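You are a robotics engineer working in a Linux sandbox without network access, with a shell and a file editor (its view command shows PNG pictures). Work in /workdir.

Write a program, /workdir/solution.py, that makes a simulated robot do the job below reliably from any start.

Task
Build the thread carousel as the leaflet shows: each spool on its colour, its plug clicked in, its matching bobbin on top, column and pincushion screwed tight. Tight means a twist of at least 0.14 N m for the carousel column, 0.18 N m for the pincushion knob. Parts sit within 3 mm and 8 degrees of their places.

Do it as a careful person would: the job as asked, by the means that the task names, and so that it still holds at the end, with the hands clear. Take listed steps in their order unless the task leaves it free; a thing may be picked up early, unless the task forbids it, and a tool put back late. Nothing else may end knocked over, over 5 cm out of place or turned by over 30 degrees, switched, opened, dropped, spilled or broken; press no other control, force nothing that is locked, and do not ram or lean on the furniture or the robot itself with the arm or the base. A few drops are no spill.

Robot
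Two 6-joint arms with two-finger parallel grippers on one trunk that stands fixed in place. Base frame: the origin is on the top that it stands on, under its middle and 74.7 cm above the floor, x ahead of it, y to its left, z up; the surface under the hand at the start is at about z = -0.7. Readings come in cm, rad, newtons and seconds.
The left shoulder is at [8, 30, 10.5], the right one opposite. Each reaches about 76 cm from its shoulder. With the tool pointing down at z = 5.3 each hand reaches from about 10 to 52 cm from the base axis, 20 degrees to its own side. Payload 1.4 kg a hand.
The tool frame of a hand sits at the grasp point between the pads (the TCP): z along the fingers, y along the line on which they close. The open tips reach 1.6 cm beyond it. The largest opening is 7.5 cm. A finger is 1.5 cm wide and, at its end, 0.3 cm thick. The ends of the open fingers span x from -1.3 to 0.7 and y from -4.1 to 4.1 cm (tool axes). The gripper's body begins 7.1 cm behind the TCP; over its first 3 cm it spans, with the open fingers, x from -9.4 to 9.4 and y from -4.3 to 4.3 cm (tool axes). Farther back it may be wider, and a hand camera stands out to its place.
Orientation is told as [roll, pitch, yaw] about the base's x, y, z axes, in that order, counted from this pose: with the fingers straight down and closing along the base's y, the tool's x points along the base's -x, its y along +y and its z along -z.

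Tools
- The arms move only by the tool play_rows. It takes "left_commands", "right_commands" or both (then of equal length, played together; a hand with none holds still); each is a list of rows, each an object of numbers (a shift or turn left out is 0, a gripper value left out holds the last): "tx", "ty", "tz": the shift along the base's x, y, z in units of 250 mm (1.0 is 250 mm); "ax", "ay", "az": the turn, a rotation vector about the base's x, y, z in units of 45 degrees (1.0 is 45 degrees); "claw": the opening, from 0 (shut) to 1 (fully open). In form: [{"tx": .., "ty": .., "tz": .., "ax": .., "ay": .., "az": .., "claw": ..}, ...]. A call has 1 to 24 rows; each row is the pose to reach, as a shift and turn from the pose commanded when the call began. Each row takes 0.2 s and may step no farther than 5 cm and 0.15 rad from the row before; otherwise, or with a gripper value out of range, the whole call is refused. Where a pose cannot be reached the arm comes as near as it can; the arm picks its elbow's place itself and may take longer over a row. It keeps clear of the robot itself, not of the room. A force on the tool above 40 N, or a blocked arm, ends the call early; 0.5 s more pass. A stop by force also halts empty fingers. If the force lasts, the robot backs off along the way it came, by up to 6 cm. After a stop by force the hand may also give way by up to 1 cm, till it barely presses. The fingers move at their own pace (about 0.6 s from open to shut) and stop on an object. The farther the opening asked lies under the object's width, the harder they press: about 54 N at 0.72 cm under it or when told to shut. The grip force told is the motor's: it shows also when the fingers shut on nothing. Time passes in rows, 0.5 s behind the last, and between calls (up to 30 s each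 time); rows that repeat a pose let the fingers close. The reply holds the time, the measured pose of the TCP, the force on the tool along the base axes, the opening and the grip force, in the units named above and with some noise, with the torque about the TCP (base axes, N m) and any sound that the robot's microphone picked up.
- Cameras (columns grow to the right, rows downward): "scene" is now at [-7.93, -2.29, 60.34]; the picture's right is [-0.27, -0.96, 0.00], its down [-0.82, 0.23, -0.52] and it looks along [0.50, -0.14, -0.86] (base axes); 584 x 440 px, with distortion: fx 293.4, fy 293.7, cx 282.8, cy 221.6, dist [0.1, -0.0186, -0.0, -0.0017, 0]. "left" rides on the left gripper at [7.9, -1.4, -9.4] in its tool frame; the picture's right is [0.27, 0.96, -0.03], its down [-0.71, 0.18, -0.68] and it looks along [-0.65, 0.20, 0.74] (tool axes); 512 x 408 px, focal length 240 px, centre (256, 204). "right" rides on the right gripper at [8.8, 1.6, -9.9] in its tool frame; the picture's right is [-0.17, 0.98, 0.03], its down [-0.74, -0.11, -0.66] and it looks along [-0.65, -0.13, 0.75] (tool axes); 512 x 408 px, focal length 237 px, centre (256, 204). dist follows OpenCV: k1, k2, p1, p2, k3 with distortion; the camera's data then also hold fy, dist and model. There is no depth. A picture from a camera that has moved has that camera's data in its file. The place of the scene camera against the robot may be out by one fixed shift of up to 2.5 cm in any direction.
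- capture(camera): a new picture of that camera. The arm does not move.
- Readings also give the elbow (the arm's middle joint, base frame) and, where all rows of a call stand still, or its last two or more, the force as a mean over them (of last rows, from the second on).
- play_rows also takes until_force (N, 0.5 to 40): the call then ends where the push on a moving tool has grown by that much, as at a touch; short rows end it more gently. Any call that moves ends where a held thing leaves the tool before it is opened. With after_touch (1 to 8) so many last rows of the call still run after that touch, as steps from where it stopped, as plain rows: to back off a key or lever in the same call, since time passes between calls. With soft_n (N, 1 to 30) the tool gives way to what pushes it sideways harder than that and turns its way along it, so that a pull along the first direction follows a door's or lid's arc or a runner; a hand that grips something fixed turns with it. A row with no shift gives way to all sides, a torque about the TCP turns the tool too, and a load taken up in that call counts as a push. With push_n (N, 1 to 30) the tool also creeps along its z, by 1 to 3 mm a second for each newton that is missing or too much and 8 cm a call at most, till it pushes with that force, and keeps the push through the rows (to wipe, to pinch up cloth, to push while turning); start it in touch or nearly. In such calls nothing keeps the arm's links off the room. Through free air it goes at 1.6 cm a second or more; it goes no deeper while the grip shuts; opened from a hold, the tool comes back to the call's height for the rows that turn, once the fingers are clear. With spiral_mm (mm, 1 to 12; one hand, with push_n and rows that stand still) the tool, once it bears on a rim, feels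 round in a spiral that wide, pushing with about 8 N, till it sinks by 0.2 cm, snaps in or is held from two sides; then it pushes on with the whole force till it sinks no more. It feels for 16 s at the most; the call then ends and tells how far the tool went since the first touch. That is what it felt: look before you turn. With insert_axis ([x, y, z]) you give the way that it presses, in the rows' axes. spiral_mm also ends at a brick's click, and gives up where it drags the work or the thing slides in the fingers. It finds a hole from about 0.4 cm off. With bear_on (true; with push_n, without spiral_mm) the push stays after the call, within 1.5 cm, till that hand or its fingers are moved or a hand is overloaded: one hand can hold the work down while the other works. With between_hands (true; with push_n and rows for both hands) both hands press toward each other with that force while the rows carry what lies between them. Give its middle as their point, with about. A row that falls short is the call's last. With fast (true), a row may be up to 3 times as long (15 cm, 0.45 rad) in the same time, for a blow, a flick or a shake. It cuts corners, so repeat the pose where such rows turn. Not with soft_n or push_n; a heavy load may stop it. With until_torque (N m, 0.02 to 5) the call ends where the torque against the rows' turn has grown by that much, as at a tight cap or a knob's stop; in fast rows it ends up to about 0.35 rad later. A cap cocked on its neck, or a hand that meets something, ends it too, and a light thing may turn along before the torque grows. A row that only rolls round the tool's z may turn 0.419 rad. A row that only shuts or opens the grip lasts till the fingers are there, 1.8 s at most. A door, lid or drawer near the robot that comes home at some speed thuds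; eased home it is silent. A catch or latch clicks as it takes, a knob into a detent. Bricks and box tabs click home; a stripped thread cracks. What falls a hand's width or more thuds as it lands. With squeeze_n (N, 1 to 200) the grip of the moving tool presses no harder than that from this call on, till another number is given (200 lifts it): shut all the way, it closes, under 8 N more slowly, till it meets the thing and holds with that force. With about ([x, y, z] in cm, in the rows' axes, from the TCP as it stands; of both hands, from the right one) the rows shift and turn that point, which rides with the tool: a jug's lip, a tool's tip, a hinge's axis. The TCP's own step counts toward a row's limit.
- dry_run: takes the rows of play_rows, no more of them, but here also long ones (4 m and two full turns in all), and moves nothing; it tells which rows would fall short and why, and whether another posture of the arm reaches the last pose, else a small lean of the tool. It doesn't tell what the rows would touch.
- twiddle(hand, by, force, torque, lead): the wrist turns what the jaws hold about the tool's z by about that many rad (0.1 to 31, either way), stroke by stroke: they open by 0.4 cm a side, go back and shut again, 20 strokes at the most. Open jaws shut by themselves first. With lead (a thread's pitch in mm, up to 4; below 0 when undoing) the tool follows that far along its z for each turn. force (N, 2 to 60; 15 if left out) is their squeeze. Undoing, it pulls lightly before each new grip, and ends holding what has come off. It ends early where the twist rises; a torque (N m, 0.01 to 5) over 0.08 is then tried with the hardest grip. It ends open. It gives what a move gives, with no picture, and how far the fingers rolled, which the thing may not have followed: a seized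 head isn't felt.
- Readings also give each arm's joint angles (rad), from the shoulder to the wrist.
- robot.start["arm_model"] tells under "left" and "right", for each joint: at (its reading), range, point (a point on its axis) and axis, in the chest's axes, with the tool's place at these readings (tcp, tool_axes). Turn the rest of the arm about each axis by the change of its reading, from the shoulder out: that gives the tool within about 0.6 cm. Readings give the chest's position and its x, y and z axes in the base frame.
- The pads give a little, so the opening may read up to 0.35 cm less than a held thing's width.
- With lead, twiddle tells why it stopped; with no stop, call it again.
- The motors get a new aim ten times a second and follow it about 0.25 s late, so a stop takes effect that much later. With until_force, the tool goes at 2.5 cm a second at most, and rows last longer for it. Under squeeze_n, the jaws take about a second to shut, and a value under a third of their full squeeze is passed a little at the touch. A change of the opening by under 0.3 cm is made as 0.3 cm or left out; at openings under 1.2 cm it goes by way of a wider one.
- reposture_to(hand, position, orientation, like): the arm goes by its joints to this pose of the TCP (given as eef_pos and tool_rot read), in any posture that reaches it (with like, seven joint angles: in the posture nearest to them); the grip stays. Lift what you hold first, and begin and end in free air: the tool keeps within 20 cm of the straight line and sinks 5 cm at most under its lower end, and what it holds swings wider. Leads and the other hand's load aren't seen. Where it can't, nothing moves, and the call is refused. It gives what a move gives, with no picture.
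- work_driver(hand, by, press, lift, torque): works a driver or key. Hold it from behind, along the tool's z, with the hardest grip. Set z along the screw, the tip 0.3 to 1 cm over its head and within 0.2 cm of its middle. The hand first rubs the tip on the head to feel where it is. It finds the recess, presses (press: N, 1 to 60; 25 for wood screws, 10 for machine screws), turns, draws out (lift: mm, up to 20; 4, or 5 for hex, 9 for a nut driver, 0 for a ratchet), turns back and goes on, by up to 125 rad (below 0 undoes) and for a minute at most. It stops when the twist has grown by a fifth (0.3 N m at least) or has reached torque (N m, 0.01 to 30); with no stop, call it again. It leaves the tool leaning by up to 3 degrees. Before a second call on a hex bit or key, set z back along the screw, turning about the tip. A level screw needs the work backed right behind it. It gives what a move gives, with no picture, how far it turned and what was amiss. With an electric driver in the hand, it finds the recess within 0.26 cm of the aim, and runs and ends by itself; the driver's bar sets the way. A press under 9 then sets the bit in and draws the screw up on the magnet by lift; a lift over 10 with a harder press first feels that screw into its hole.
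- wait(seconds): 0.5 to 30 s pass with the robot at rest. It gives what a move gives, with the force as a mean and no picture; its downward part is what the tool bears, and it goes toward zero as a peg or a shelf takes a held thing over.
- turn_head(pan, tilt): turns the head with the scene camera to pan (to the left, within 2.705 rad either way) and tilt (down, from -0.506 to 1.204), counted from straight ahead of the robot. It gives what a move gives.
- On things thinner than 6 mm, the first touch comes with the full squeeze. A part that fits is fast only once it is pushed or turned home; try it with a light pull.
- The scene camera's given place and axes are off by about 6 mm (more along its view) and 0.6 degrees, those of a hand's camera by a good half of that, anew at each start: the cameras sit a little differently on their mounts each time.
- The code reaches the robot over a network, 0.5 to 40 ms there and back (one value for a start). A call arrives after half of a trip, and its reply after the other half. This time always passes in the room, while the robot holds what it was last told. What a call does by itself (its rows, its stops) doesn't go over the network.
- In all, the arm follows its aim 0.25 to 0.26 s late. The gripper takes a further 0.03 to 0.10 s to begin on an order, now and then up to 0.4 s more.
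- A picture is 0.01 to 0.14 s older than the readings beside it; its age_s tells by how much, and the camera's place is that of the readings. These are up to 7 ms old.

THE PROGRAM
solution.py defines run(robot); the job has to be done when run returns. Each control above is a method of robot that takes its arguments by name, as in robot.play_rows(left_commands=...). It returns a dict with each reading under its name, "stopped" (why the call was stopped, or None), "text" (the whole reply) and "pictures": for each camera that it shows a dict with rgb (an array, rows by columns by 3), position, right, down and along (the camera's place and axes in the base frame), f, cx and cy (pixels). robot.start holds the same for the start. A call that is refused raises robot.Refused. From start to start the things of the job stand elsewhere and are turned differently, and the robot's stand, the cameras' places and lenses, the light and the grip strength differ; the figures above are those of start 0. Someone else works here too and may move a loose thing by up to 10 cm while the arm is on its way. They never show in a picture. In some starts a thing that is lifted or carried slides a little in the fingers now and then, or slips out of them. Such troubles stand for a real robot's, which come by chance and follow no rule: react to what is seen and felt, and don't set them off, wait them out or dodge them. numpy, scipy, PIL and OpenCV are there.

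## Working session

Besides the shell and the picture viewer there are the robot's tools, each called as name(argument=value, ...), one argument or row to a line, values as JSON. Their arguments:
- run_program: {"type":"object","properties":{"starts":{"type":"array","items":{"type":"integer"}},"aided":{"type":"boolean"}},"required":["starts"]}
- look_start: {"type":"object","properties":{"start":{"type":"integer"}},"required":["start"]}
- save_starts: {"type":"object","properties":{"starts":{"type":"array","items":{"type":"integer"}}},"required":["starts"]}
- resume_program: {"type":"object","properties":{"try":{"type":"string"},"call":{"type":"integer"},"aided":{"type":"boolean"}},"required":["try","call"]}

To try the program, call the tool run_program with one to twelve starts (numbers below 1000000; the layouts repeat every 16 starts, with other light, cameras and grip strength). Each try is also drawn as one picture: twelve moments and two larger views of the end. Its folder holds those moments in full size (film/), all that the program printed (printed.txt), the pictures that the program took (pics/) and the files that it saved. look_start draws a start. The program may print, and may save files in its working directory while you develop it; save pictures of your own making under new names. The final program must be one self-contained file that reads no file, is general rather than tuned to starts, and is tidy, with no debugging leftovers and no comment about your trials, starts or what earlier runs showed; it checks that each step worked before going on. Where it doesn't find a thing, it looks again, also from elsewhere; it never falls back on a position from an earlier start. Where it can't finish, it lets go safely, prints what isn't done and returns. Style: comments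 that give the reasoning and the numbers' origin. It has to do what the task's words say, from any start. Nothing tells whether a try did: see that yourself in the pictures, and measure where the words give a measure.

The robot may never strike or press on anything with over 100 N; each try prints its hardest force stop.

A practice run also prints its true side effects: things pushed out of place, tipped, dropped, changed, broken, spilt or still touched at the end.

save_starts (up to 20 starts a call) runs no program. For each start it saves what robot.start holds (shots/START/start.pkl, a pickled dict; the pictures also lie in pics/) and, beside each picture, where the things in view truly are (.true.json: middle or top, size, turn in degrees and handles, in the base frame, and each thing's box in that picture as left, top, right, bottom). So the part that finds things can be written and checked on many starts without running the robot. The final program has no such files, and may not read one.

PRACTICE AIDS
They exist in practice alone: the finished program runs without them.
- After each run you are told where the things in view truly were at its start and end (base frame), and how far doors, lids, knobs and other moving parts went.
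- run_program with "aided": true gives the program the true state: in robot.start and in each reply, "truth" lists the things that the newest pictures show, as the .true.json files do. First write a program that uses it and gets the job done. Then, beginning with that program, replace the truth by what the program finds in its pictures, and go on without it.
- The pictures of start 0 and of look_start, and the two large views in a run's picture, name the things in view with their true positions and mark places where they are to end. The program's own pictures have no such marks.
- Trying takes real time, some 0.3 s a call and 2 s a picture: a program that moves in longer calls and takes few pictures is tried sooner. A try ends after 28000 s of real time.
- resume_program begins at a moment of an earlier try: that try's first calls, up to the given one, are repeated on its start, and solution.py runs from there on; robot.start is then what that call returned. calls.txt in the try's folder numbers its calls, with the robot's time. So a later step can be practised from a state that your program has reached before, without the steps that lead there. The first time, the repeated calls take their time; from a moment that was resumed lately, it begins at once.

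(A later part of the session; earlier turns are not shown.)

```bash
cd /workdir && (python3 dev/dry.py 0 1 2 3 4 5 6 7 > tmp/dryA.txt 2>&1 &) ; (python3 dev/dry.py 8 9 10 11 12 13 14 15 > tmp/dryB.txt 2>&1 &) ; cat src/00_head.py src/10_shapes.py src/30_kin.py
```

```text
"""Builds the thread carousel: column, spools, plugs, bobbins, thimble, dish, pincushion knob."""
import collections
import contextlib
import copy
import itertools

import cv2
import numpy as np
from scipy.optimize import least_squares
from scipy.spatial import ConvexHull
from scipy.spatial.transform import Rotation

EX, EY, EZ = np.eye(3)
DOWN = np.diag([-1.0, 1.0, -1.0])  # the tool's axes with the fingers straight down
DEG = np.pi / 180


# ---------------------------------------------------------------- geometry

def turn(vector):
    return cv2.Rodrigues(np.asarray(vector, float))[0]


def turn_of(matrix):
    return Rotation.from_matrix(matrix).as_rotvec()


def norm(v):
    return np.linalg.norm(v, axis=-1)


def unit(v):
    v = np.asarray(v, float)
    return v / np.maximum(norm(v), 1e-12)[..., None]


def wrap(angle):
    return (angle + np.pi) % (2 * np.pi) - np.pi


def heading(angle):
    return np.stack([np.cos(angle), np.sin(angle), 0 * angle], -1)


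def swing(a, b):
    """The smallest rotation that takes direction a to direction b."""
    axis = np.cross(a, b)
    angle = np.arctan2(norm(axis), a @ b)
    return turn(unit(axis if norm(axis) > 1e-9 else np.cross(a, [0.6, 0.64, 0.48])) * angle)


class Pose:
    """A place p and axes R (as columns); a @ b chains poses, a(points) maps points."""

    def __init__(self, p=(0, 0, 0), R=np.eye(3)):
        self.p, self.R = np.array(p, float), np.array(R, float)

    def __matmul__(self, other):
        return Pose(self(other.p), self.R @ other.R)

    def __call__(self, points):
        return np.asarray(points) @ self.R.T + self.p

    @property
    def inv(self):
        return Pose(-self.p @ self.R, self.R.T)

    @property
    def axis(self):
        return self.R[:, 2]

    def shifted(self, shift):
        return Pose(self.p + shift, self.R)

    def turned(self, vector, about):
        R = turn(vector)
        return Pose(about + R @ (self.p - about), R @ self.R)

    def toward(self, other, share):
        return Pose(self.p + share * (other.p - self.p), turn(share * turn_of(other.R @ self.R.T)) @ self.R)

    def angle_to(self, other):
        return np.arccos(np.clip((np.sum(self.R * other.R) - 1) / 2, -1, 1))


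def lattice(reach, step, a=EX, b=EY):
    """Shifts in the plane of a and b, within reach of zero."""
    ticks = np.arange(-int(reach / step), int(reach / step) + 1) * step
    u, v = (m.reshape(-1, 1) for m in np.meshgrid(ticks, ticks))
    shifts = u * a + v * b
    return shifts[norm(shifts) <= reach + 1e-9]


def chain(corners, step):
    """Points along a line of corners, and the line's direction at each."""
    points, tangents = [], []
    corners = np.asarray(corners, float)
    for a, b in zip(corners, corners[1:]):
        n = max(1, round(norm(b - a) / step))
        points.append(a + np.outer((np.arange(n) + 0.5) / n, b - a))
        tangents.append(np.tile(unit(b - a), (n, 1)))
    return np.vstack(points), np.vstack(tangents)


def ring(centre, radius, step):
    angles = np.linspace(0, 2 * np.pi, max(8, round(2 * np.pi * radius / step)), endpoint=False)
    return centre + radius * heading(angles), heading(angles + np.pi / 2)


def joined(outlines):
    points, tangents = zip(*outlines)
    return np.vstack(points), np.vstack(tangents)


class Solid:
    """A box, or with two half sizes a cylinder along z, for clearance checks."""

    def __init__(self, pose, *half):
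        self.pose, self.half = pose, np.array(half, float)

    @classmethod
    def rod(cls, a, b, radius):
        return cls(Pose((a + b) / 2, swing(EZ, unit(b - a))), radius, norm(b - a) / 2 + 0.8 * radius)

    def distance(self, points):
        local = (points - self.pose.p) @ self.pose.R
        if len(self.half) == 2:
            local = np.stack([np.hypot(local[..., 0], local[..., 1]), local[..., 2]], -1)
        over = np.abs(local) - self.half
        return norm(np.maximum(over, 0)) + np.minimum(over.max(-1), 0)

    def corners(self):
        if len(self.half) == 2:
            return self.pose(np.vstack([ring(end * self.half[1] * EZ, self.half[0], 0.4)[0] for end in (1, -1)]))
        return self.pose(np.array(list(itertools.product((1, -1), repeat=3))) * self.half)


# ---------------------------------------------------------------- the things' shapes
# All sizes are in cm, measured in hand-camera pictures against the mat's grid.

class Wire:
    """A shape whose outline is a fixed set of lines."""

    def __init__(self, outlines, least_seen=0.5):
        self.lines = joined(outlines)
        self.least_seen = least_seen  # scores are taken over at least this share of the outline

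    def outline(self, eye, grain):
        return self.lines


class Lathe:
    """A turned part: (radius, height) corners from its foot up, and the circles that show as edges.

    Its frame has z along the axis, upward as it is fitted, and its origin half way up.
    """
    least_seen = 0.6

    def __init__(self, profile, circles, hollow=None):
        self.height = profile[-1][1]
        self.profile = np.array(profile, float) - [0, self.height / 2]
        self.circles = np.array(circles, float) - [0, self.height / 2]
        self.hollow = hollow  # a circle that is seen through the open top
        self.radius = self.profile[:, 0].max()
        self.levels = self.profile[:, 1] + 1e-6 * np.arange(len(profile))

    def at(self, height):
        """The point of the axis at a height over the foot."""
        return (height - self.height / 2) * EZ

    def radius_at(self, z):
        return np.interp(z, self.levels, self.profile[:, 0], left=0, right=0)

    def solids(self, pose):
        """One cylinder for each stretch between the profile's shoulders."""
        change = np.diff(self.profile, axis=0)
        cuts = 1 + np.nonzero((change[:, 1] == 0) & (np.abs(change[:, 0]) > 0.3))[0]
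        return [Solid(pose @ Pose(EZ * (part[0, 1] + part[-1, 1]) / 2), part[:, 0].max(), np.ptp(part[:, 1]) / 2)
                for part in np.split(self.profile, cuts)]

    def outline(self, eye, grain):
        step = max(2 * grain, (self.height + 2 * self.radius) / 70)
        lines = [ring(z * EZ, r, step) for r, z in self.circles]
        bearing, away = np.arctan2(eye[1], eye[0]), max(norm(eye[:2]), 1e-6)
        for side in (1, -1):  # the contour runs up each cone where its face is edge-on to the eye, and round to the next
            before = np.nan
            for (r0, z0), (r1, z1) in zip(self.profile, self.profile[1:]):
                cosine = (r0 + (r1 - r0) * (eye[2] - z0) / (z1 - z0)) / away if z1 > z0 and r0 > 0 else np.nan
                angle = np.arccos(np.clip(cosine, -1, 1))
                if abs(cosine) < 1:
                    out = heading(bearing + side * angle)
                    lines.append(chain([r0 * out + z0 * EZ, r1 * out + z1 * EZ], step))
                if (angle - before) * r0 > 2 * step:
                    arc = bearing + side * np.arange(before, angle, step / r0)[1:]
                    lines.append((r0 * heading(arc) + z0 * EZ, heading(arc + np.pi / 2)))
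                before = angle
        points, tangents = joined(lines)
        way = points[:, None] + unit(eye - points)[:, None] * np.geomspace(0.06, self.height + self.radius, 22)[:, None]
        seen = (norm(way[..., :2]) > self.radius_at(way[..., 2]) - 0.02).all(1)
        lines = [(points[seen], tangents[seen])]
        if self.hollow and eye[2] > 0.6 * away:
            lines.append(ring(self.at(self.hollow[1]), self.hollow[0], step / 2))
        return joined(lines)


class Bar:
    """A rectangular block with its length along z."""
    least_seen = 0.5

    def __init__(self, *size):
        self.half = np.array(size) / 2
        self.height, self.radius = size[2], max(size[:2]) / 2

    def radius_at(self, z):
        return self.half[:2].min() + 0 * z

    def solids(self, pose):
        return [Solid(pose, *self.half)]

    def outline(self, eye, grain):
        lines = []
        for along, a, b in ((0, 1, 2), (1, 2, 0), (2, 0, 1)):
            for sa, sb in itertools.product((1, -1), repeat=2):
                if sa * eye[a] > self.half[a] or sb * eye[b] > self.half[b]:
                    middle = sa * np.eye(3)[a] + sb * np.eye(3)[b]
                    lines.append(chain([(middle + end * np.eye(3)[along]) * self.half for end in (1, -1)], 0.4))
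        return joined(lines)


SPOOL = Lathe([(1.65, 0), (1.65, 0.33), (1.53, 0.33), (1.53, 4.17), (1.65, 4.17), (1.65, 4.5)],
              [(1.65, 0), (1.53, 0.33), (1.65, 4.17), (1.65, 4.5), (1.43, 4.5), (0.62, 4.5), (0.43, 4.5)])
BOBBIN = Lathe([(0, 0), (0, 0.09), (0.95, 0.09), (0.95, 1.08), (0, 1.08), (0, 1.17)],  # its flanges are clear
               [(0.95, 0.09), (0.95, 1.08), (0.4, 1.08)])
PLUG = Lathe([(0.21, 0), (0.35, 0.28), (0.29, 1.44), (0.9, 1.44), (0.9, 2.27), (0.81, 2.4), (0.27, 2.4), (0.27, 3.44),
              (0.16, 3.7)], [(0.21, 0), (0.9, 1.44), (0.9, 2.27), (0.16, 3.7)])
THIMBLE = Lathe([(0.99, 0), (0.72, 2.0)], [(0.99, 0), (0.72, 2.0)])
DISH = Lathe([(2.89, 0), (2.89, 1.4)], [(0.45, 0), (2.89, 0), (2.89, 1.4), (2.62, 1.4)], hollow=(0.45, 0.4))
COLUMN = Lathe([(1.6, 0), (1.6, 0.47), (0.91, 2.4), (1.25, 4.2), (1.25, 7.58), (1.49, 8.36), (1.49, 8.8), (0.36, 8.8),
                (0.36, 10.25)], [(1.6, 0), (1.49, 8.8), (0.36, 10.25)])
KNOB = Lathe([(1.19, 0), (1.19, 1.71), (2.09, 1.71), (2.09, 2.81), (2.13, 3.1), (2.06, 3.61), (1.85, 4.09), (1.5, 4.48),
              (1.05, 4.77), (0.3, 4.95)], [(1.19, 0), (2.09, 1.71), (2.09, 2.81)])
BLOCK = Bar(2.0, 4.5, 18.0)

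# The base, with its origin on the mat: five posts on painted discs, the thimble's peg on its x axis.
BASE_RADIUS, DECK, PIN_TOP, PEG_TOP, STUD_TOP = 8.4, 2.0, 4.4, 3.6, 3.15
POSTS = 5.6 * heading(np.arange(5) * 72 * DEG) + DECK * EZ


class Deck(Wire):
    height, radius = PIN_TOP, BASE_RADIUS

    def solids(self, pose):
        posts = [(POSTS[0], 0.57, PEG_TOP), (DECK * EZ, 0.4, STUD_TOP)] + [(post, 0.34, PIN_TOP) for post in POSTS[1:]]
        return [Solid(pose @ Pose(DECK / 2 * EZ), BASE_RADIUS, DECK / 2)] + [
            Solid(pose @ Pose(post + (top - DECK) / 2 * EZ), radius, (top - DECK) / 2) for post, radius, top in posts]


BASE = Deck([ring(POSTS[0], 1.39, 0.2), ring(1.7 * EZ, BASE_RADIUS, 0.6)] + [ring(p, 2.18, 0.2) for p in POSTS[1:]], 0.25)


class Assembly:
    """Upright round shapes, each with its pose, that hide parts of one another."""
    least_seen = 0.15

    def __init__(self, parts, drawn=None):
        self.parts, self.drawn = parts, drawn or parts

    def outline(self, eye, grain):
        lines = []
        for shape, pose in self.drawn:
            points, tangents = shape.outline(pose.inv(eye), grain)
            points, seen = pose(points), np.ones(len(points), bool)
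            way = eye - points + 1e-9
            for solid in (s for other, place in self.parts if place is not pose for s in other.solids(place)):
                # Of the stretch of the sight line at the cylinder's height, the point nearest its axis.
                start = solid.pose.p - points
                ends = np.sort(np.clip([(start[:, 2] + k * (solid.half[1] - 0.1)) / way[:, 2] for k in (1, -1)], 0.01, 1), 0)
                share = np.clip((start * way)[:, :2].sum(1) / norm(way[:, :2]) ** 2, *ends)
                seen &= (ends[0] == ends[1]) | (norm((share[:, None] * way - start)[:, :2]) > solid.half[0])
            lines.append((points[seen], tangents[seen] @ pose.R.T))
        return joined(lines)

# ---------------------------------------------------------------- the robot's geometry

class Chain:
    """An arm's kinematics in the base frame, for many postures at once.

    A posture is (bearing, shoulder, elbow, wrist, side tilt, roll): the joint readings, but counted from the
    geometric zero and in one sense for both arms. Shoulder, elbow and wrist add up to the hand's pitch.
    """

    def __init__(self, model, chest):
        real = [0, 1, 3, 4, 5, 6]  # the model's third joint is a dummy
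        points, axes = np.array(model['point'])[real] + chest, np.array(model['axis'])[real]
        tool = Pose(np.array(model['tcp']) + chest, Rotation.from_matrix(np.array(model['tool_axes']).T).as_matrix())
        hub = points[5] + tool.axis * ((points[4] - points[5]) @ tool.axis)  # where the last two axes meet
        self.foot = points[0] * [1, 1, 0]
        self.hand = (tool.p - hub) @ tool.R
        out = unit((hub - self.foot) * [1, 1, 0])
        flat = [complex((p - self.foot) @ out, p[2]) for p in (*points[1:4], hub)]
        self.shoulder, self.lengths = flat[0], np.abs(np.diff(flat))
        across = np.cross(EZ, out)
        sense = np.sign((axes * [EZ, across, across, across, out, tool.axis]).sum(1))
        ends = (np.array(model['range'])[real] - np.array(model['at'])[real, None]) * sense[:, None]
        self.low, self.high = self.posture(tool.p, tool.R) + np.sort(ends).T
        self.low[2] = 0.3  # an elbow straighter than this hardly steers the reach
        self.low[4], self.high[4] = -1.3, 1.3  # beyond this, wrist and roll are nearly the same axis

    def posture(self, p, R):
        upper, fore, wrist = self.lengths
        hub, z = p - R @ self.hand - self.foot, R[..., 2]
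        bearing = np.arctan2(hub[..., 1], hub[..., 0])
        out = heading(bearing)
        pitch = np.arctan2(-(z * out).sum(-1), -z[..., 2])
        side = np.arcsin(np.clip((z * heading(bearing + np.pi / 2)).sum(-1), -1, 1))
        hinge = out * np.cos(pitch)[..., None] - EZ * np.sin(pitch)[..., None]
        roll = np.arctan2((R[..., 1] * hinge).sum(-1), -(R[..., 0] * hinge).sum(-1))
        span = norm(hub[..., :2]) + 1j * hub[..., 2] + 1j * wrist * np.exp(-1j * pitch) - self.shoulder
        elbow = np.arccos(np.clip((np.abs(span) ** 2 - upper ** 2 - fore ** 2) / (2 * upper * fore), -1, 1))
        shoulder = -np.angle(span) - np.angle(upper + fore * np.exp(1j * elbow))
        return np.stack([bearing, shoulder, elbow, pitch - shoulder - elbow, side, roll], -1)

    def margin(self, posture):
        """How far the nearest joint is from its end (rad); below zero the posture can't be taken."""
        return np.minimum(posture - self.low, self.high - posture).min(-1)

    def joints(self, posture):
        """The places of shoulder, elbow, wrist and hub."""
        links = self.lengths * np.exp(-1j * np.cumsum(posture[..., 1:4], -1)) * [1, 1, -1j]
        flat = self.shoulder + np.cumsum(np.concatenate([0 * links[..., :1], links], -1), -1)
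        return self.foot + flat.real[..., None] * heading(posture[..., :1]) + flat.imag[..., None] * EZ

    def hinge(self, posture):
        """The axis of the side tilt."""
        pitch = posture[..., 1:4].sum(-1)[..., None]
        return heading(posture[..., 0]) * np.cos(pitch) - EZ * np.sin(pitch)

    def tool(self, posture):
        angles = np.stack([posture[..., 0], posture[..., 1:4].sum(-1), posture[..., 4]], -1)
        R = Rotation.from_euler('ZYX', angles).as_matrix() @ DOWN @ Rotation.from_rotvec(posture[..., 5:] * EZ).as_matrix()
        return self.joints(posture)[..., 3, :] + R @ self.hand, R

    def jacobian(self, posture, point):
        """For each joint, the shift of a point on the hand and the hand's turn, per rad."""
        across = heading(posture[0] + np.pi / 2)
        axes = np.array([EZ, across, across, across, self.hinge(posture), self.tool(posture)[1][:, 2]])
        pivots = np.vstack([self.foot, self.joints(posture)[[0, 1, 2, 3, 3]]])
        return np.c_[np.cross(axes, point - pivots), axes]


WIDEST, TIP = 7.5, 1.6  # the largest opening; how far the tips reach beyond the TCP
# A finger in tool axes, y counted outward from its pad: the outline that its own camera sees, and three cross-sections.
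FINGER_OUTLINE = np.array([(-4.67, 0.19, -3), (-0.75, 0, 1.57), (0.5, 0, 1.6), (0.57, 0.26, 1.62), (0.57, 0.91, -1.85),
                           (0.68, 2.5, -4.1)])
FINGER = np.array([[(-0.75, 0, TIP), (0.52, 0, TIP), (0.57, 0.28, TIP), (-0.75, 0.28, TIP)],
                   [(-3.7, 0.14, -1.85), (0.52, 0, -1.85), (0.57, 0.91, -1.85), (-3.7, 0.9, -1.85)],
                   [(-8.6, 0.35, -7.1), (1.0, 0, -7.1), (1.0, 4.3, -6.5), (-8.6, 3.4, -7.1)]])
RAIL = np.array(list(itertools.product((-9.4, 1.4), (-5.0, 5.0), (-7.0, -10.1))))  # the gripper's body


def pair(points, gap):
    """Points of one finger, on both fingers at an opening."""
    return [(points + EY * gap / 2) * [1, side, 1] for side in (1, -1)]


class HandShape:
    """The gripper at one opening: convex pieces, and balls (x, y, z, radius) over its surface and its camera."""

    def __init__(self, gap, camera):
        fingers = pair(FINGER, gap)
        pieces = [finger[k:k + 2].reshape(-1, 3) for finger in fingers for k in (0, 1)] + [RAIL]
        self.faces = [np.unique(ConvexHull(piece).equations.round(5), axis=0) for piece in pieces]
        lines = [(RAIL[[0, 2, 6, 4, 0]], 1.4), (RAIL[[1, 3, 7, 5, 1]], 2.5)]
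        lines += [([(-8, y, -7), (0, y, -7)], 1.6) for y in (-3.3, -1.6, 0, 1.6, 3.3)]
        for finger in fingers:
            lines += [(finger[:, k], 1.1) for k in range(4)]
            lines += [(share * finger[:, 2] + (1 - share) * finger[:, 3], 1.6) for share in (0.33, 0.67)]
        points = np.vstack([RAIL] + [f.reshape(-1, 3) for f in fingers] + [chain(*line)[0] for line in lines])
        lens = camera.p - 1.2 * camera.axis
        balls = [(*lens, 2.4), (-8.3, 0, -11, 2.5)] + [(-4.4, 0, z, 3.3) for z in (-11, -14, -17)]
        balls += [(-8.3, side * (gap / 2 + 1.5), -6.2, 1.4) for side in (1, -1)]  # the fingers' heels, which touch down first
        balls += [(*p, 1.1) for p in chain([lens, (-2, 0, -12.5)], 1.5)[0]]
        self.balls = np.vstack([np.c_[points, np.zeros(len(points))], balls])
        self.camera, self.depths = camera, None

    def distance(self, points):
        pieces = [(points @ faces[:, :3].T + faces[:, 3]).max(-1) for faces in self.faces]
        return np.min(pieces + [norm(points - ball[:3]) - ball[3] for ball in self.balls if ball[3] > 0], 0)

    def sight(self, view):
        """For each pixel of the hand's own camera, the depth at which it meets the gripper."""
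        if self.depths is None:
            height, width = view.sight.shape
            rays = (view.rays(np.mgrid[0.5:width:2, 0.5:height:2].T) @ self.camera.R.T).astype(np.float32)
            depths = np.full(rays.shape[:2], FAR, np.float32)
            for faces in self.faces:
                rate = rays @ faces[:, :3].T.astype(np.float32) + 1e-9
                meets = -(faces[:, :3] @ self.camera.p + faces[:, 3]).astype(np.float32) / rate
                enters, leaves = np.where(rate < 0, meets, 0).max(2), np.where(rate > 0, meets, FAR).min(2)
                depths = np.minimum(depths, np.where(enters < leaves, enters + 0.15, FAR))
            self.depths = cv2.erode(depths, np.ones((3, 3), np.uint8))
        return cv2.resize(self.depths, view.sight.shape[::-1], interpolation=cv2.INTER_NEAREST)
```

```bash
cd /workdir && cat src/20_view.py src/50_rig.py
```

```text
# ---------------------------------------------------------------- pictures

FAR = 999.0


def sample(image, uv, mode=cv2.INTER_LINEAR):
    """An image's values at pixel places of any shape; zero outside it."""
    if not uv.size:
        return np.zeros(uv.shape[:-1] + image.shape[2:])
    flat = uv.reshape(-1, uv.shape[-2] if uv.ndim > 1 else 1, 2).astype(np.float32)
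    return cv2.remap(image, flat, None, mode).reshape(uv.shape[:-1] + image.shape[2:])


class View:
    """One picture with the camera's pose, and the fitting of known outlines to its edges."""

    def __init__(self, picture):
        self.picture, self.rgb = picture, np.asarray(picture['rgb'])
        self.f = picture['f']
        self.centre = np.array([picture['cx'], picture['cy']]) - 0.5  # counted from the first pixel's middle
        self.pose = Pose(picture['position'], Rotation.from_matrix(
            np.array([picture['right'], picture['down'], picture['along']]).T).as_matrix())
        if 'dist' in picture:
            lens = np.array([[self.f, 0, self.centre[0]], [0, picture['fy'], self.centre[1]], [0, 0, 1]])
            plain = lens.copy()
            plain[1, 1] = self.f
            self.rgb = cv2.undistort(self.rgb, lens, np.asarray(picture['dist'], float), None, plain)
        self.image = cv2.GaussianBlur(self.rgb.astype(np.float32), (0, 0), 0.7)
        self.sight = self.frame()  # how far each pixel sees before something is in the way
        self.arm, self.posture, self.anchored = None, None, False  # anchored: its pose comes from the mat's lines
        self.open_mat, self.colour = None, None
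        # Edges as doubled-angle vectors: an outline scores where edges run along it, and clutter cancels.
        # Their length saturates at about 2 % contrast a pixel, so that a part in shadow counts in full.
        gy, gx = np.gradient(self.image, axis=(0, 1))
        field = np.dstack([(gx * gx - gy * gy).mean(2), 2 * (gx * gy).mean(2)])
        faint = 0.8 + 0.016 * cv2.blur(self.image.mean(2), (5, 5))
        self.edges = field / (norm(field) + faint ** 2)[..., None]
        self.blurred = {0: self.edges}

    def frame(self):
        return np.pad(np.full(np.subtract(self.rgb.shape[:2], 6), FAR, np.float32), 3)

    def project(self, points):
        local = (np.asarray(points) - self.pose.p) @ self.pose.R
        return self.centre + self.f * local[..., :2] / np.maximum(local[..., 2:], 0.05)

    def rays(self, uv):
        """Directions through pixels, in the camera's own axes."""
        return np.concatenate([(uv - self.centre) / self.f, np.ones(uv.shape[:-1] + (1,))], -1)

    def on_plane(self, uv, height):
        d = self.rays(uv) @ self.pose.R.T
        return self.pose.p + d * (height - self.pose.p[2]) / np.minimum(d[..., 2:], -1e-3)

    def grain(self, point):
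        """The size of a pixel at a point, in cm."""
        return max((point - self.pose.p) @ self.pose.axis, 1.0) / self.f

    def shows(self, points):
        depth = (points - self.pose.p) @ self.pose.axis
        return (depth > 1) & (depth < sample(self.sight, self.project(points), cv2.INTER_NEAREST))

    def patch(self, points, grow=2):
        """The pixels that the hull of some points covers."""
        mask = np.zeros(self.sight.shape, np.uint8)
        depth = (points - self.pose.p) @ self.pose.axis - 1
        front = depth > 0
        if front.any():
            share = (depth[front, None] / (depth[front, None] - depth[~front]))[..., None]
            cuts = points[front, None] * (1 - share) + points[~front] * share  # where the hull passes the lens
            uv = self.project(np.vstack([points[front], cuts.reshape(-1, 3)]))
            hull = cv2.convexHull(np.round(uv).astype(np.int32))
            cv2.fillConvexPoly(mask, hull, 1)
            cv2.polylines(mask, [hull], True, 1, 2 * grow + 1)
        return mask > 0

    def screen(self, points):
        """Notes that a body with these corners hides what is behind its middle."""
        mask = self.patch(points, 1)
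        self.sight[mask] = np.minimum(self.sight[mask], (points.mean(0) - self.pose.p) @ self.pose.axis + 0.5)

    def past(self, solids):
        """The same picture, less what some solids hide."""
        view = copy.copy(self)
        view.sight = self.sight.copy()
        for solid in solids:
            view.screen(solid.corners())
        return view

    def past_load(self):
        arm = self.arm
        return self.past(arm.held.shape.solids(self.pose @ arm.camera.inv @ arm.grip) if arm.held else ())

    def trace(self, shape, pose):
        """A shape's outline: its points in space and in the picture, and the picture's normals to it."""
        points, tangents = shape.outline(pose.inv(self.pose.p), self.grain(pose.p))
        points, tangents = pose(points), tangents @ pose.R.T
        uv = self.project(points)
        along = unit(self.project(points + 0.01 * tangents) - uv)
        return points, uv, along[:, ::-1] * [1, -1]

    def share(self, shape, pose):
        """How much of a shape's outline is in sight."""
        if unit(pose.p - self.pose.p) @ self.pose.axis < 0.2:
            return 0
        points = self.trace(shape, pose)[0]
        return self.shows(points).mean() if len(points) else 0

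    def scores(self, shape, pose, shifts=np.zeros((1, 3)), blur=0):
        """How well the outline lies on edges at each shift of the pose: near 0 by chance, 1 at best."""
        points, _, n = self.trace(shape, pose)
        if len(points) < 8:
            return np.zeros(len(shifts))
        if len(shifts) > 1:
            every = len(points) // 120 + 1
            points, n = points[::every], n[::every]
        if blur not in self.blurred:
            self.blurred[blur] = cv2.GaussianBlur(self.edges, (0, 0), blur)
        points = points + shifts[:, None]
        found, seen = sample(self.blurred[blur], self.project(points)), self.shows(points)
        agree = found[..., 0] * (n[:, 0] ** 2 - n[:, 1] ** 2) + found[..., 1] * 2 * n[:, 0] * n[:, 1]
        return (agree * seen).sum(1) / np.maximum(seen.sum(1), shape.least_seen * len(points))

    def search(self, shape, poses, shifts, blur=0):
        """Each pose at its best shift with its score, the best first."""
        results = []
        for pose in poses:
            scores = self.scores(shape, pose, shifts, blur)
            results.append((scores.max(), pose.shifted(shifts[scores.argmax()])))
        return sorted(results, key=lambda result: -result[0])

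    def colours(self, grey):
        """Each pixel's colour against the grey ones, as a complex number: its angle is the hue, its size the saturation."""
        colour = np.log(self.image + 6) @ np.exp(2j * np.pi / 3 * np.arange(3)).astype(np.complex64)
        return colour - complex(np.median(colour.real[grey]), np.median(colour.imag[grey]))

    def nearest_edges(self, uv, normals, reach):
        """How far along each normal the most likely edge lies (pixels), and how much it counts."""
        t = np.arange(-reach - 1, reach + 1.1, 0.5)
        profile = sample(self.image, uv[:, None] + t[:, None] * normals[:, None])
        slope = np.sqrt(((profile[:, 2:] - profile[:, :-2]) ** 2).mean(2))
        before, here, after, t = slope[:, :-2], slope[:, 1:-1], slope[:, 2:], t[2:-2]
        faint = 1.2 + 0.025 * profile.mean((1, 2))[:, None]
        worth = (here >= before) * (here > after) * here ** 2 / (here ** 2 + faint ** 2)
        pick = np.arange(len(uv)), (worth * here ** 0.3 * np.exp(-0.5 * (t / (0.7 * reach)) ** 2)).argmax(1)
        bend = np.minimum(before[pick] - 2 * here[pick] + after[pick], -1e-6)
        offset = t[pick[1]] + np.clip(0.25 * (before[pick] - after[pick]) / bend, -0.25, 0.25)
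        return offset, worth[pick]


def fit(views, shape, pose, spread, prior=None, axes=np.eye(3), reaches=(3, 2, 1.5, 1.5)):
    """Moves a pose until the shape's outline lies on the edges of the views.

    spread says how far the pose may be from the prior: three shifts (cm) and three turns (rad), in the given axes.
    """
    prior = prior or pose
    stiff = np.diag(1 / np.square(np.maximum(spread, 1e-4)))
    for reach in reaches:
        H = stiff.copy()
        g = stiff @ np.r_[(prior.p - pose.p) @ axes, turn_of(prior.R @ pose.R.T) @ axes]
        for view in views:
            points, uv, normals = view.trace(shape, pose)
            if len(points) < 8:
                continue
            offset, worth = view.nearest_edges(uv, normals, reach)
            # Cauchy weights; neighbouring points share their errors, so each counts as good to a pixel only.
            weight = view.shows(points) * worth / (1 + (offset / (0.35 * reach)) ** 2)
            local = (points - view.pose.p) @ view.pose.R
            depth = np.maximum(local[:, 2:], 0.05)
            pull = np.c_[normals, -(normals * local[:, :2] / depth).sum(1)] * view.f / depth @ view.pose.R.T
            J = np.c_[pull @ axes, np.cross(points - pose.p, pull) @ axes]
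            H += J.T @ (J * weight[:, None])
            g += J.T @ (weight * offset)
        step = np.linalg.solve(H, g)
        pose = Pose(pose.p + axes @ step[:3], turn(axes @ step[3:]) @ pose.R)
    return pose


# The mat is ruled in 5 cm squares. Its lines give a hand camera's true pose to about 0.2 mm and 0.1 degrees,
# which the arm's readings cannot. So the world frame is the mat's: axes along the lines, z = 0 on its face.
CELL = 5.0


def strokes_of(rgb):
    """The faint straight dark lines of a picture, as pairs of pixel places."""
    grey = np.log(rgb.astype(np.float32).mean(2) + 5)
    fine = cv2.GaussianBlur(grey, (0, 0), 1.3)
    box = np.ones((9, 9), np.uint8)
    calm = (cv2.dilate(fine, box) - cv2.erode(fine, box) < 0.22) & (fine > np.percentile(fine, 70) - 0.75)
    gy, gx = np.gradient(fine - cv2.GaussianBlur(grey, (0, 0), 4))
    (gxy, gxx), gyy = np.gradient(gx), np.gradient(gy, axis=0)
    across = 0.5 * np.arctan2(2 * gxy, gxx - gyy)
    bend = (gxx + gyy) / 2 + np.hypot((gxx - gyy) / 2, gxy)
    nx, ny = np.cos(across), np.sin(across)
    off = -(gx * nx + gy * ny) / np.maximum(bend, 1e-9)
    valley = calm & (np.abs(off) < 0.75) & (bend > max(3 * np.median(np.abs(gxx[calm])), 4e-4))
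    pieces = []
    for angle in np.arange(8) * np.pi / 8:  # one direction at a time, so that crossing lines stay apart
        mask = valley & (np.abs(ny * np.cos(angle) - nx * np.sin(angle)) < 0.42)
        _, labels, stats, _ = cv2.connectedComponentsWithStats(mask.astype(np.uint8))
        ys, xs = np.nonzero(mask)
        label = labels[ys, xs]
        pieces += [(ys[label == k], xs[label == k]) for k in 1 + np.nonzero(stats[1:, cv2.CC_STAT_AREA] >= 14)[0]]
    used, strokes = np.zeros(grey.shape, bool), []
    for y, x in sorted(pieces, key=lambda piece: -len(piece[0])):
        if used[y, x].mean() > 0.2:
            continue
        uv = np.c_[x + off[y, x] * nx[y, x], y + off[y, x] * ny[y, x]]
        variance, directions = np.linalg.eigh(np.cov(uv.T))
        if variance[0] < 0.35 and variance[1] > 12:
            used[y, x] = True
            strokes.append(uv.mean(0) + np.outer([-1, 1], directions[:, 1]) * np.sqrt(variance[1]))
    return np.array(strokes).reshape(-1, 2, 2)


def pose_on_grid(view, strokes, shift, tilt):
    """The camera's pose from strokes of the mat's lines; None if they don't tell.

    view.pose is taken to be right to about the given shift (cm) and tilt (rad); of all squares the nearest is taken.
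    """
    if len(strokes) < 8:
        return None
    rays, length = view.rays(strokes), norm(strokes[:, 0] - strokes[:, 1])
    # First the turn alone: the plane through the camera and a line holds the mat's x or y direction.
    planes, R = unit(np.cross(rays[:, 0], rays[:, 1])), view.pose.R
    for slack in np.geomspace(2.5 * tilt, 0.005, 8):
        normal = planes @ R.T
        along = (np.abs(normal[:, 1]) < np.abs(normal[:, 0])).astype(int)
        miss, J = normal[np.arange(len(along)), along], np.cross(normal, np.eye(3)[along])
        sigma = np.hypot(slack, 0.3 / length)
        weight = length / 10 / (sigma + miss ** 2 / sigma) ** 2
        R = turn(np.linalg.solve(J.T @ (J * weight[:, None]) + np.eye(3) / tilt ** 2,
                                 turn_of(view.pose.R @ R.T) / tilt ** 2 - J.T @ (miss * weight))) @ R
    middle = rays.mean(1) @ R.T
    keep = (np.abs(miss) < 2.5 * sigma) & (middle[:, 2] < -0.2)
    rays, length, middle, across = rays[keep], length[keep], middle[keep], 1 - along[keep]
    if min(np.sum(across == 0), np.sum(across == 1)) < 2:
        return None
    # Then the height at which the lines are 5 cm apart, and their phase.
    slant = -middle[np.arange(len(across)), across] / middle[:, 2]
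    heights = view.pose.p[2] + np.arange(-2.5 * shift, 2.5 * shift, 0.03)
    waves = np.exp(2j * np.pi / CELL * np.outer(heights, slant)) * length
    phases = np.array([waves[:, across == k].sum(1) for k in (0, 1)])
    best = np.abs(phases).sum(0).argmax()
    near = view.pose.p[:2]
    p = np.r_[near + wrap(-np.angle(phases[:, best]) - 2 * np.pi * near / CELL) * CELL / 2 / np.pi, heights[best]]
    line = np.round((p[across] + slant * p[2]) / CELL) * CELL

    def misses(x):  # in units of a quarter pixel, which is what a stroke of 20 pixels is good for
        eye = p + x[:3]
        plane = (np.eye(3)[across] * eye[2] + np.outer(line - eye[across], EZ)) @ turn(x[3:]) @ R
        scale = 4 * view.f / norm(plane[:, :2]) * np.sqrt(length / 20)
        return np.einsum('ijk,ik->ij', rays, plane) * scale[:, None]

    def costs(x):
        miss = misses(x).ravel()
        return np.r_[1.2 * np.sign(miss) * np.sqrt(np.log1p((miss / 1.2) ** 2)),
                     (p + x[:3] - view.pose.p) / shift, turn_of(turn(x[3:]) @ R @ view.pose.R.T) / tilt]

    x = least_squares(costs, np.zeros(6), max_nfev=15).x
    good = np.abs(misses(x)).max(1) < 2.8
    if good.sum() < max(7, 0.45 * len(good)) or norm(costs(x)[-6:]) > 5:
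        return None
    return Pose(p + x[:3], turn(x[3:]) @ R)


def ruling_of(view):
    """The direction of the mat's lines in view.pose's frame, as a complex number at four times the angle."""
    strokes = strokes_of(view.rgb)
    ends = view.on_plane(strokes, 0)
    near = norm(ends[:, 0] - view.pose.p) < 2.2 * view.pose.p[2]
    along = unit(ends[near, 1] - ends[near, 0]) @ [1, 1j, 0]
    return np.sum(along ** 4 * norm(strokes[near, 1] - strokes[near, 0]))


# ---------------------------------------------------------------- the robot on its mat

# The leaflet is an A3 card that leans back by 30 degrees; its frame is at the middle of its lower edge.
CARD = np.array([(0, -21, 0), (0, 21, 0), (0, 21, 29.7), (0, -21, 29.7)])
LEAFLET = Wire([chain(CARD[[0, 1, 2, 3, 0]], 1.0)], 0.8)
MAT_HALF, MAT_FRONT, MAT_BACK = 56, -59, 18  # the mat's edges from the leaflet's foot, less 3 cm
# Spots round an arm's foot (bearing toward the other arm, reach) whose pictures overlap to cover all that it reaches.
SURVEY = ((-0.75, 32), (-0.35, 50), (0.1, 55), (0.55, 50), (0.05, 29), (0, 11), (1.35, 25), (0.75, 30))


class Rig:
    """The robot's two arms, where it stands on the mat, and what is around it."""

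    def __init__(self, robot):
        self.robot, self.state, self.sounds = robot, dict(robot.start), []
        ruling = sum(ruling_of(View(robot.start['pictures'][side])) for side in ('left', 'right'))
        self.stand = Pose(0.5 * EZ, turn(-np.angle(ruling) / 4 * EZ))  # the robot's base frame on the mat
        self.arms = [Arm(self, 'left'), Arm(self, 'right')]
        self.bench = Bench(self)
        self.leaflet, self.chance = None, np.random.default_rng(0)

    def call(self, name, **arguments):
        try:
            reply = getattr(self.robot, name)(**arguments)
        except self.robot.Refused as refusal:
            raise Setback(f'the robot refused: {refusal}') from refusal
        self.state.update(reply)
        self.sounds += [str(reply[key]) for key in reply if 'sound' in key or 'heard' in key]
        return reply

    @property
    def clicked(self):
        return any('snap' in sound or 'click' in sound for sound in self.sounds)

    @property
    def desk(self):
        """A frame on the mat, square to it, at the middle of the leaflet's foot."""
        return Pose(self.stand(self.leaflet.p) * [1, 1, 0])

    def fixtures(self):
        """The head camera's mast with its foot, and each arm's plate and first motor."""
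        solids = [Solid(self.stand, 5.2, 3), Solid.rod(self.stand.p, self.stand((-8, 0, 58)), 2.6)]
        for arm in self.arms:
            plate = self.stand @ Pose(arm.chain.foot - EZ)
            solids += [Solid(plate, 4.25, 11, 1), Solid(plate, 3.7, 11)]
        return solids

    def furniture(self):
        solids = self.fixtures()
        if self.leaflet:
            solids += [Solid(self.stand @ self.leaflet @ Pose((4, 0, 14)), 4.1, 21.1, 16),
                       Solid(self.desk.shifted(80 * EY), 200, 10, 200)]  # the wall, 10 cm or more left of the mat
        return solids

    def obstacles(self, but=()):
        solids, base = [Solid(Pose(-10 * EZ), 300, 300, 10)] + self.furniture() + self.bench.solids(but), self.bench.base
        if base.last and not base.pose:  # someone has moved it, by 10 cm at most
            solids += [Solid(s.pose, s.half[0] + 10, s.half[1]) for t in [base] + self.bench.fitted for s in t.shape.solids(t.last)]
        return solids

    def on_mat(self, points):
        local = self.desk.inv(points)
        return (np.abs(local[..., 1]) < MAT_HALF) & (local[..., 0] > MAT_FRONT) & (local[..., 0] < MAT_BACK)

    def may_lie(self, points, slack=0.0):
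        """Whether a part may lie at each point: on the mat, in reach, and neither in the furniture nor behind the leaflet."""
        reach = np.min([norm(points - arm.foot) for arm in self.arms], 0)
        free = np.min([solid.distance(points) for solid in self.furniture()], 0)
        local = self.desk.inv(points)
        behind = (local[..., 0] > 0) & (np.abs(local[..., 1]) < 22)
        return self.on_mat(points) & (reach < 62 + 4 * slack) & (free > 1.5 - slack) & ~behind

    def mat_spots(self):
        """Points 3 cm apart before the robot, wherever a part may lie."""
        spots = self.stand(lattice(66, 3) + 69 * EX) * [1, 1, 0]
        return spots[self.may_lie(spots)]

    def find_leaflet(self):
        """Looks for the leaflet with the head camera: it is in the arms' way, and it tells where the wall is."""
        for pan, tilt in ((0, 0.8), (0.35, 0.8), (-0.35, 0.8), (0, 0.6)):
            self.call('turn_head', pan=pan, tilt=tilt)
            view = View(self.robot.capture(camera='scene')['pictures']['scene'])
            guesses = [Pose((55, 0, 0.5), turn(yaw * DEG * EZ) @ self.stand.R.T @ turn(30 * DEG * EY))
                       for yaw in range(-12, 13, 2)]
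            poses = [fit([view], LEAFLET, pose, [3, 3, 0.7, 0.02, 0.03, 0.1], reaches=(6, 4, 3, 2, 2))
                     for _, pose in view.search(LEAFLET, guesses, lattice(32, 0.7), blur=2)[:4]]
            pose = max(poses, key=lambda pose: view.scores(LEAFLET, pose)[0])
            if view.scores(LEAFLET, pose)[0] > 0.55:
                self.leaflet = pose
                return
        raise Setback('the leaflet is not to be seen')

    def refine_leaflet(self, views):
        """The head camera is good to 3 cm only, and parts stand that near the leaflet."""
        pose = self.stand @ self.leaflet
        for view in views:
            view.sight = np.minimum(view.frame(), view.arm.shape().sight(view))
        shifts = lattice(5, 0.3)
        foot = Pose((*pose.p[:2], 0.45), swing(EY, unit(pose.R[:, 1] * [1, 1, 0])) @ turn(30 * DEG * EY))
        guesses = [foot.turned(yaw * DEG * EZ, foot.p) for yaw in (-3, -1.5, 0, 1.5, 3)]
        scores = np.array([sum(view.scores(LEAFLET, guess, shifts, 2) for view in views) for guess in guesses])
        k, j = np.unravel_index(scores.argmax(), scores.shape)
        pose = fit(views, LEAFLET, guesses[k].shifted(shifts[j]), [1, 1, 0.02, 0, 0, 0.03], reaches=(5, 3, 2))
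        self.leaflet = self.stand.inv @ pose
        for view in views:
            view.arm.screen(view)

    def set_up(self):
        """Finds the cameras on their brackets, the leaflet, and the arms' errors. Gives pictures of the whole mat."""
        for arm in self.arms:
            arm.travel(arm.rest, WIDEST)
        self.find_leaflet()
        rough = self.survey()
        for arm in self.arms:
            arm.find_camera([view.picture for view in rough if view.arm is arm])
        self.calibrate([view for view in rough if view.anchored])
        views = [View(view.picture) for view in rough]
        for view, old in zip(views, rough):
            view.arm, view.posture, view.pose = old.arm, old.posture, Pose(*old.arm.places(old.posture)) @ old.arm.camera
            view.arm.anchor(view)
        self.refine_leaflet(views)
        return views

    def survey(self):
        """Pictures of the whole mat from some 30 cm up, each by the nearer hand."""
        views = []
        for arm in self.arms:
            arm.other.park()
            for bearing, reach in SURVEY:
                spot = self.stand(arm.chain.foot + reach * heading(np.array(bearing * arm.inward)))
                view = arm.look_at(spot, 33) if self.on_mat(spot) else None
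                views += [view] if view else []
        return views

    def calibrate(self, views):
        """Fits the robot's stand on the mat and each joint's offset to the camera poses that the grid gave."""
        hands = [view.pose @ view.arm.camera.inv for view in views]
        hubs = np.array([hand(-view.arm.chain.hand) for hand, view in zip(hands, views)])
        read = np.array([view.arm.chain.joints(view.posture)[3] for view in views])
        # The grid tells places only up to whole squares: take the stand at which all wrists agree on the squares' phase.
        stands = [self.stand.turned(yaw * EZ, self.stand.p) for yaw in np.arange(-8, 8, 0.2) * DEG]
        phases = np.array([np.exp(2j * np.pi / CELL * (hubs - stand(read))).sum(0) for stand in stands])
        best = np.abs(phases[:, :2]).sum(1).argmax()
        self.stand = stands[best].shifted(np.angle(phases[best]) * CELL / 2 / np.pi)
        for view, hand, squares in zip(views, hands, np.round((hubs - self.stand(read)) / CELL)):
            view.arm.records.append((view.posture, hand.shifted(-squares * [CELL, CELL, 0])))
        for arm in self.arms:
            if len(arm.records) < 3:
                raise Setback(f'the {arm.side} camera does not make out the mat')
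            arm.calibrate()
        self.find_stand()

    def find_stand(self):
        """In their home postures, the hands are where they are read to within 3 mm; that ties the base frame down."""
        def between(left, right):
            return Pose((left + right) / 2, swing(EY, unit((left - right) * [1, 1, 0])))

        truly = between(*(arm.places(arm.home)[0] for arm in self.arms))
        self.stand = truly @ between(*(arm.chain.tool(arm.home)[0] for arm in self.arms)).inv
```

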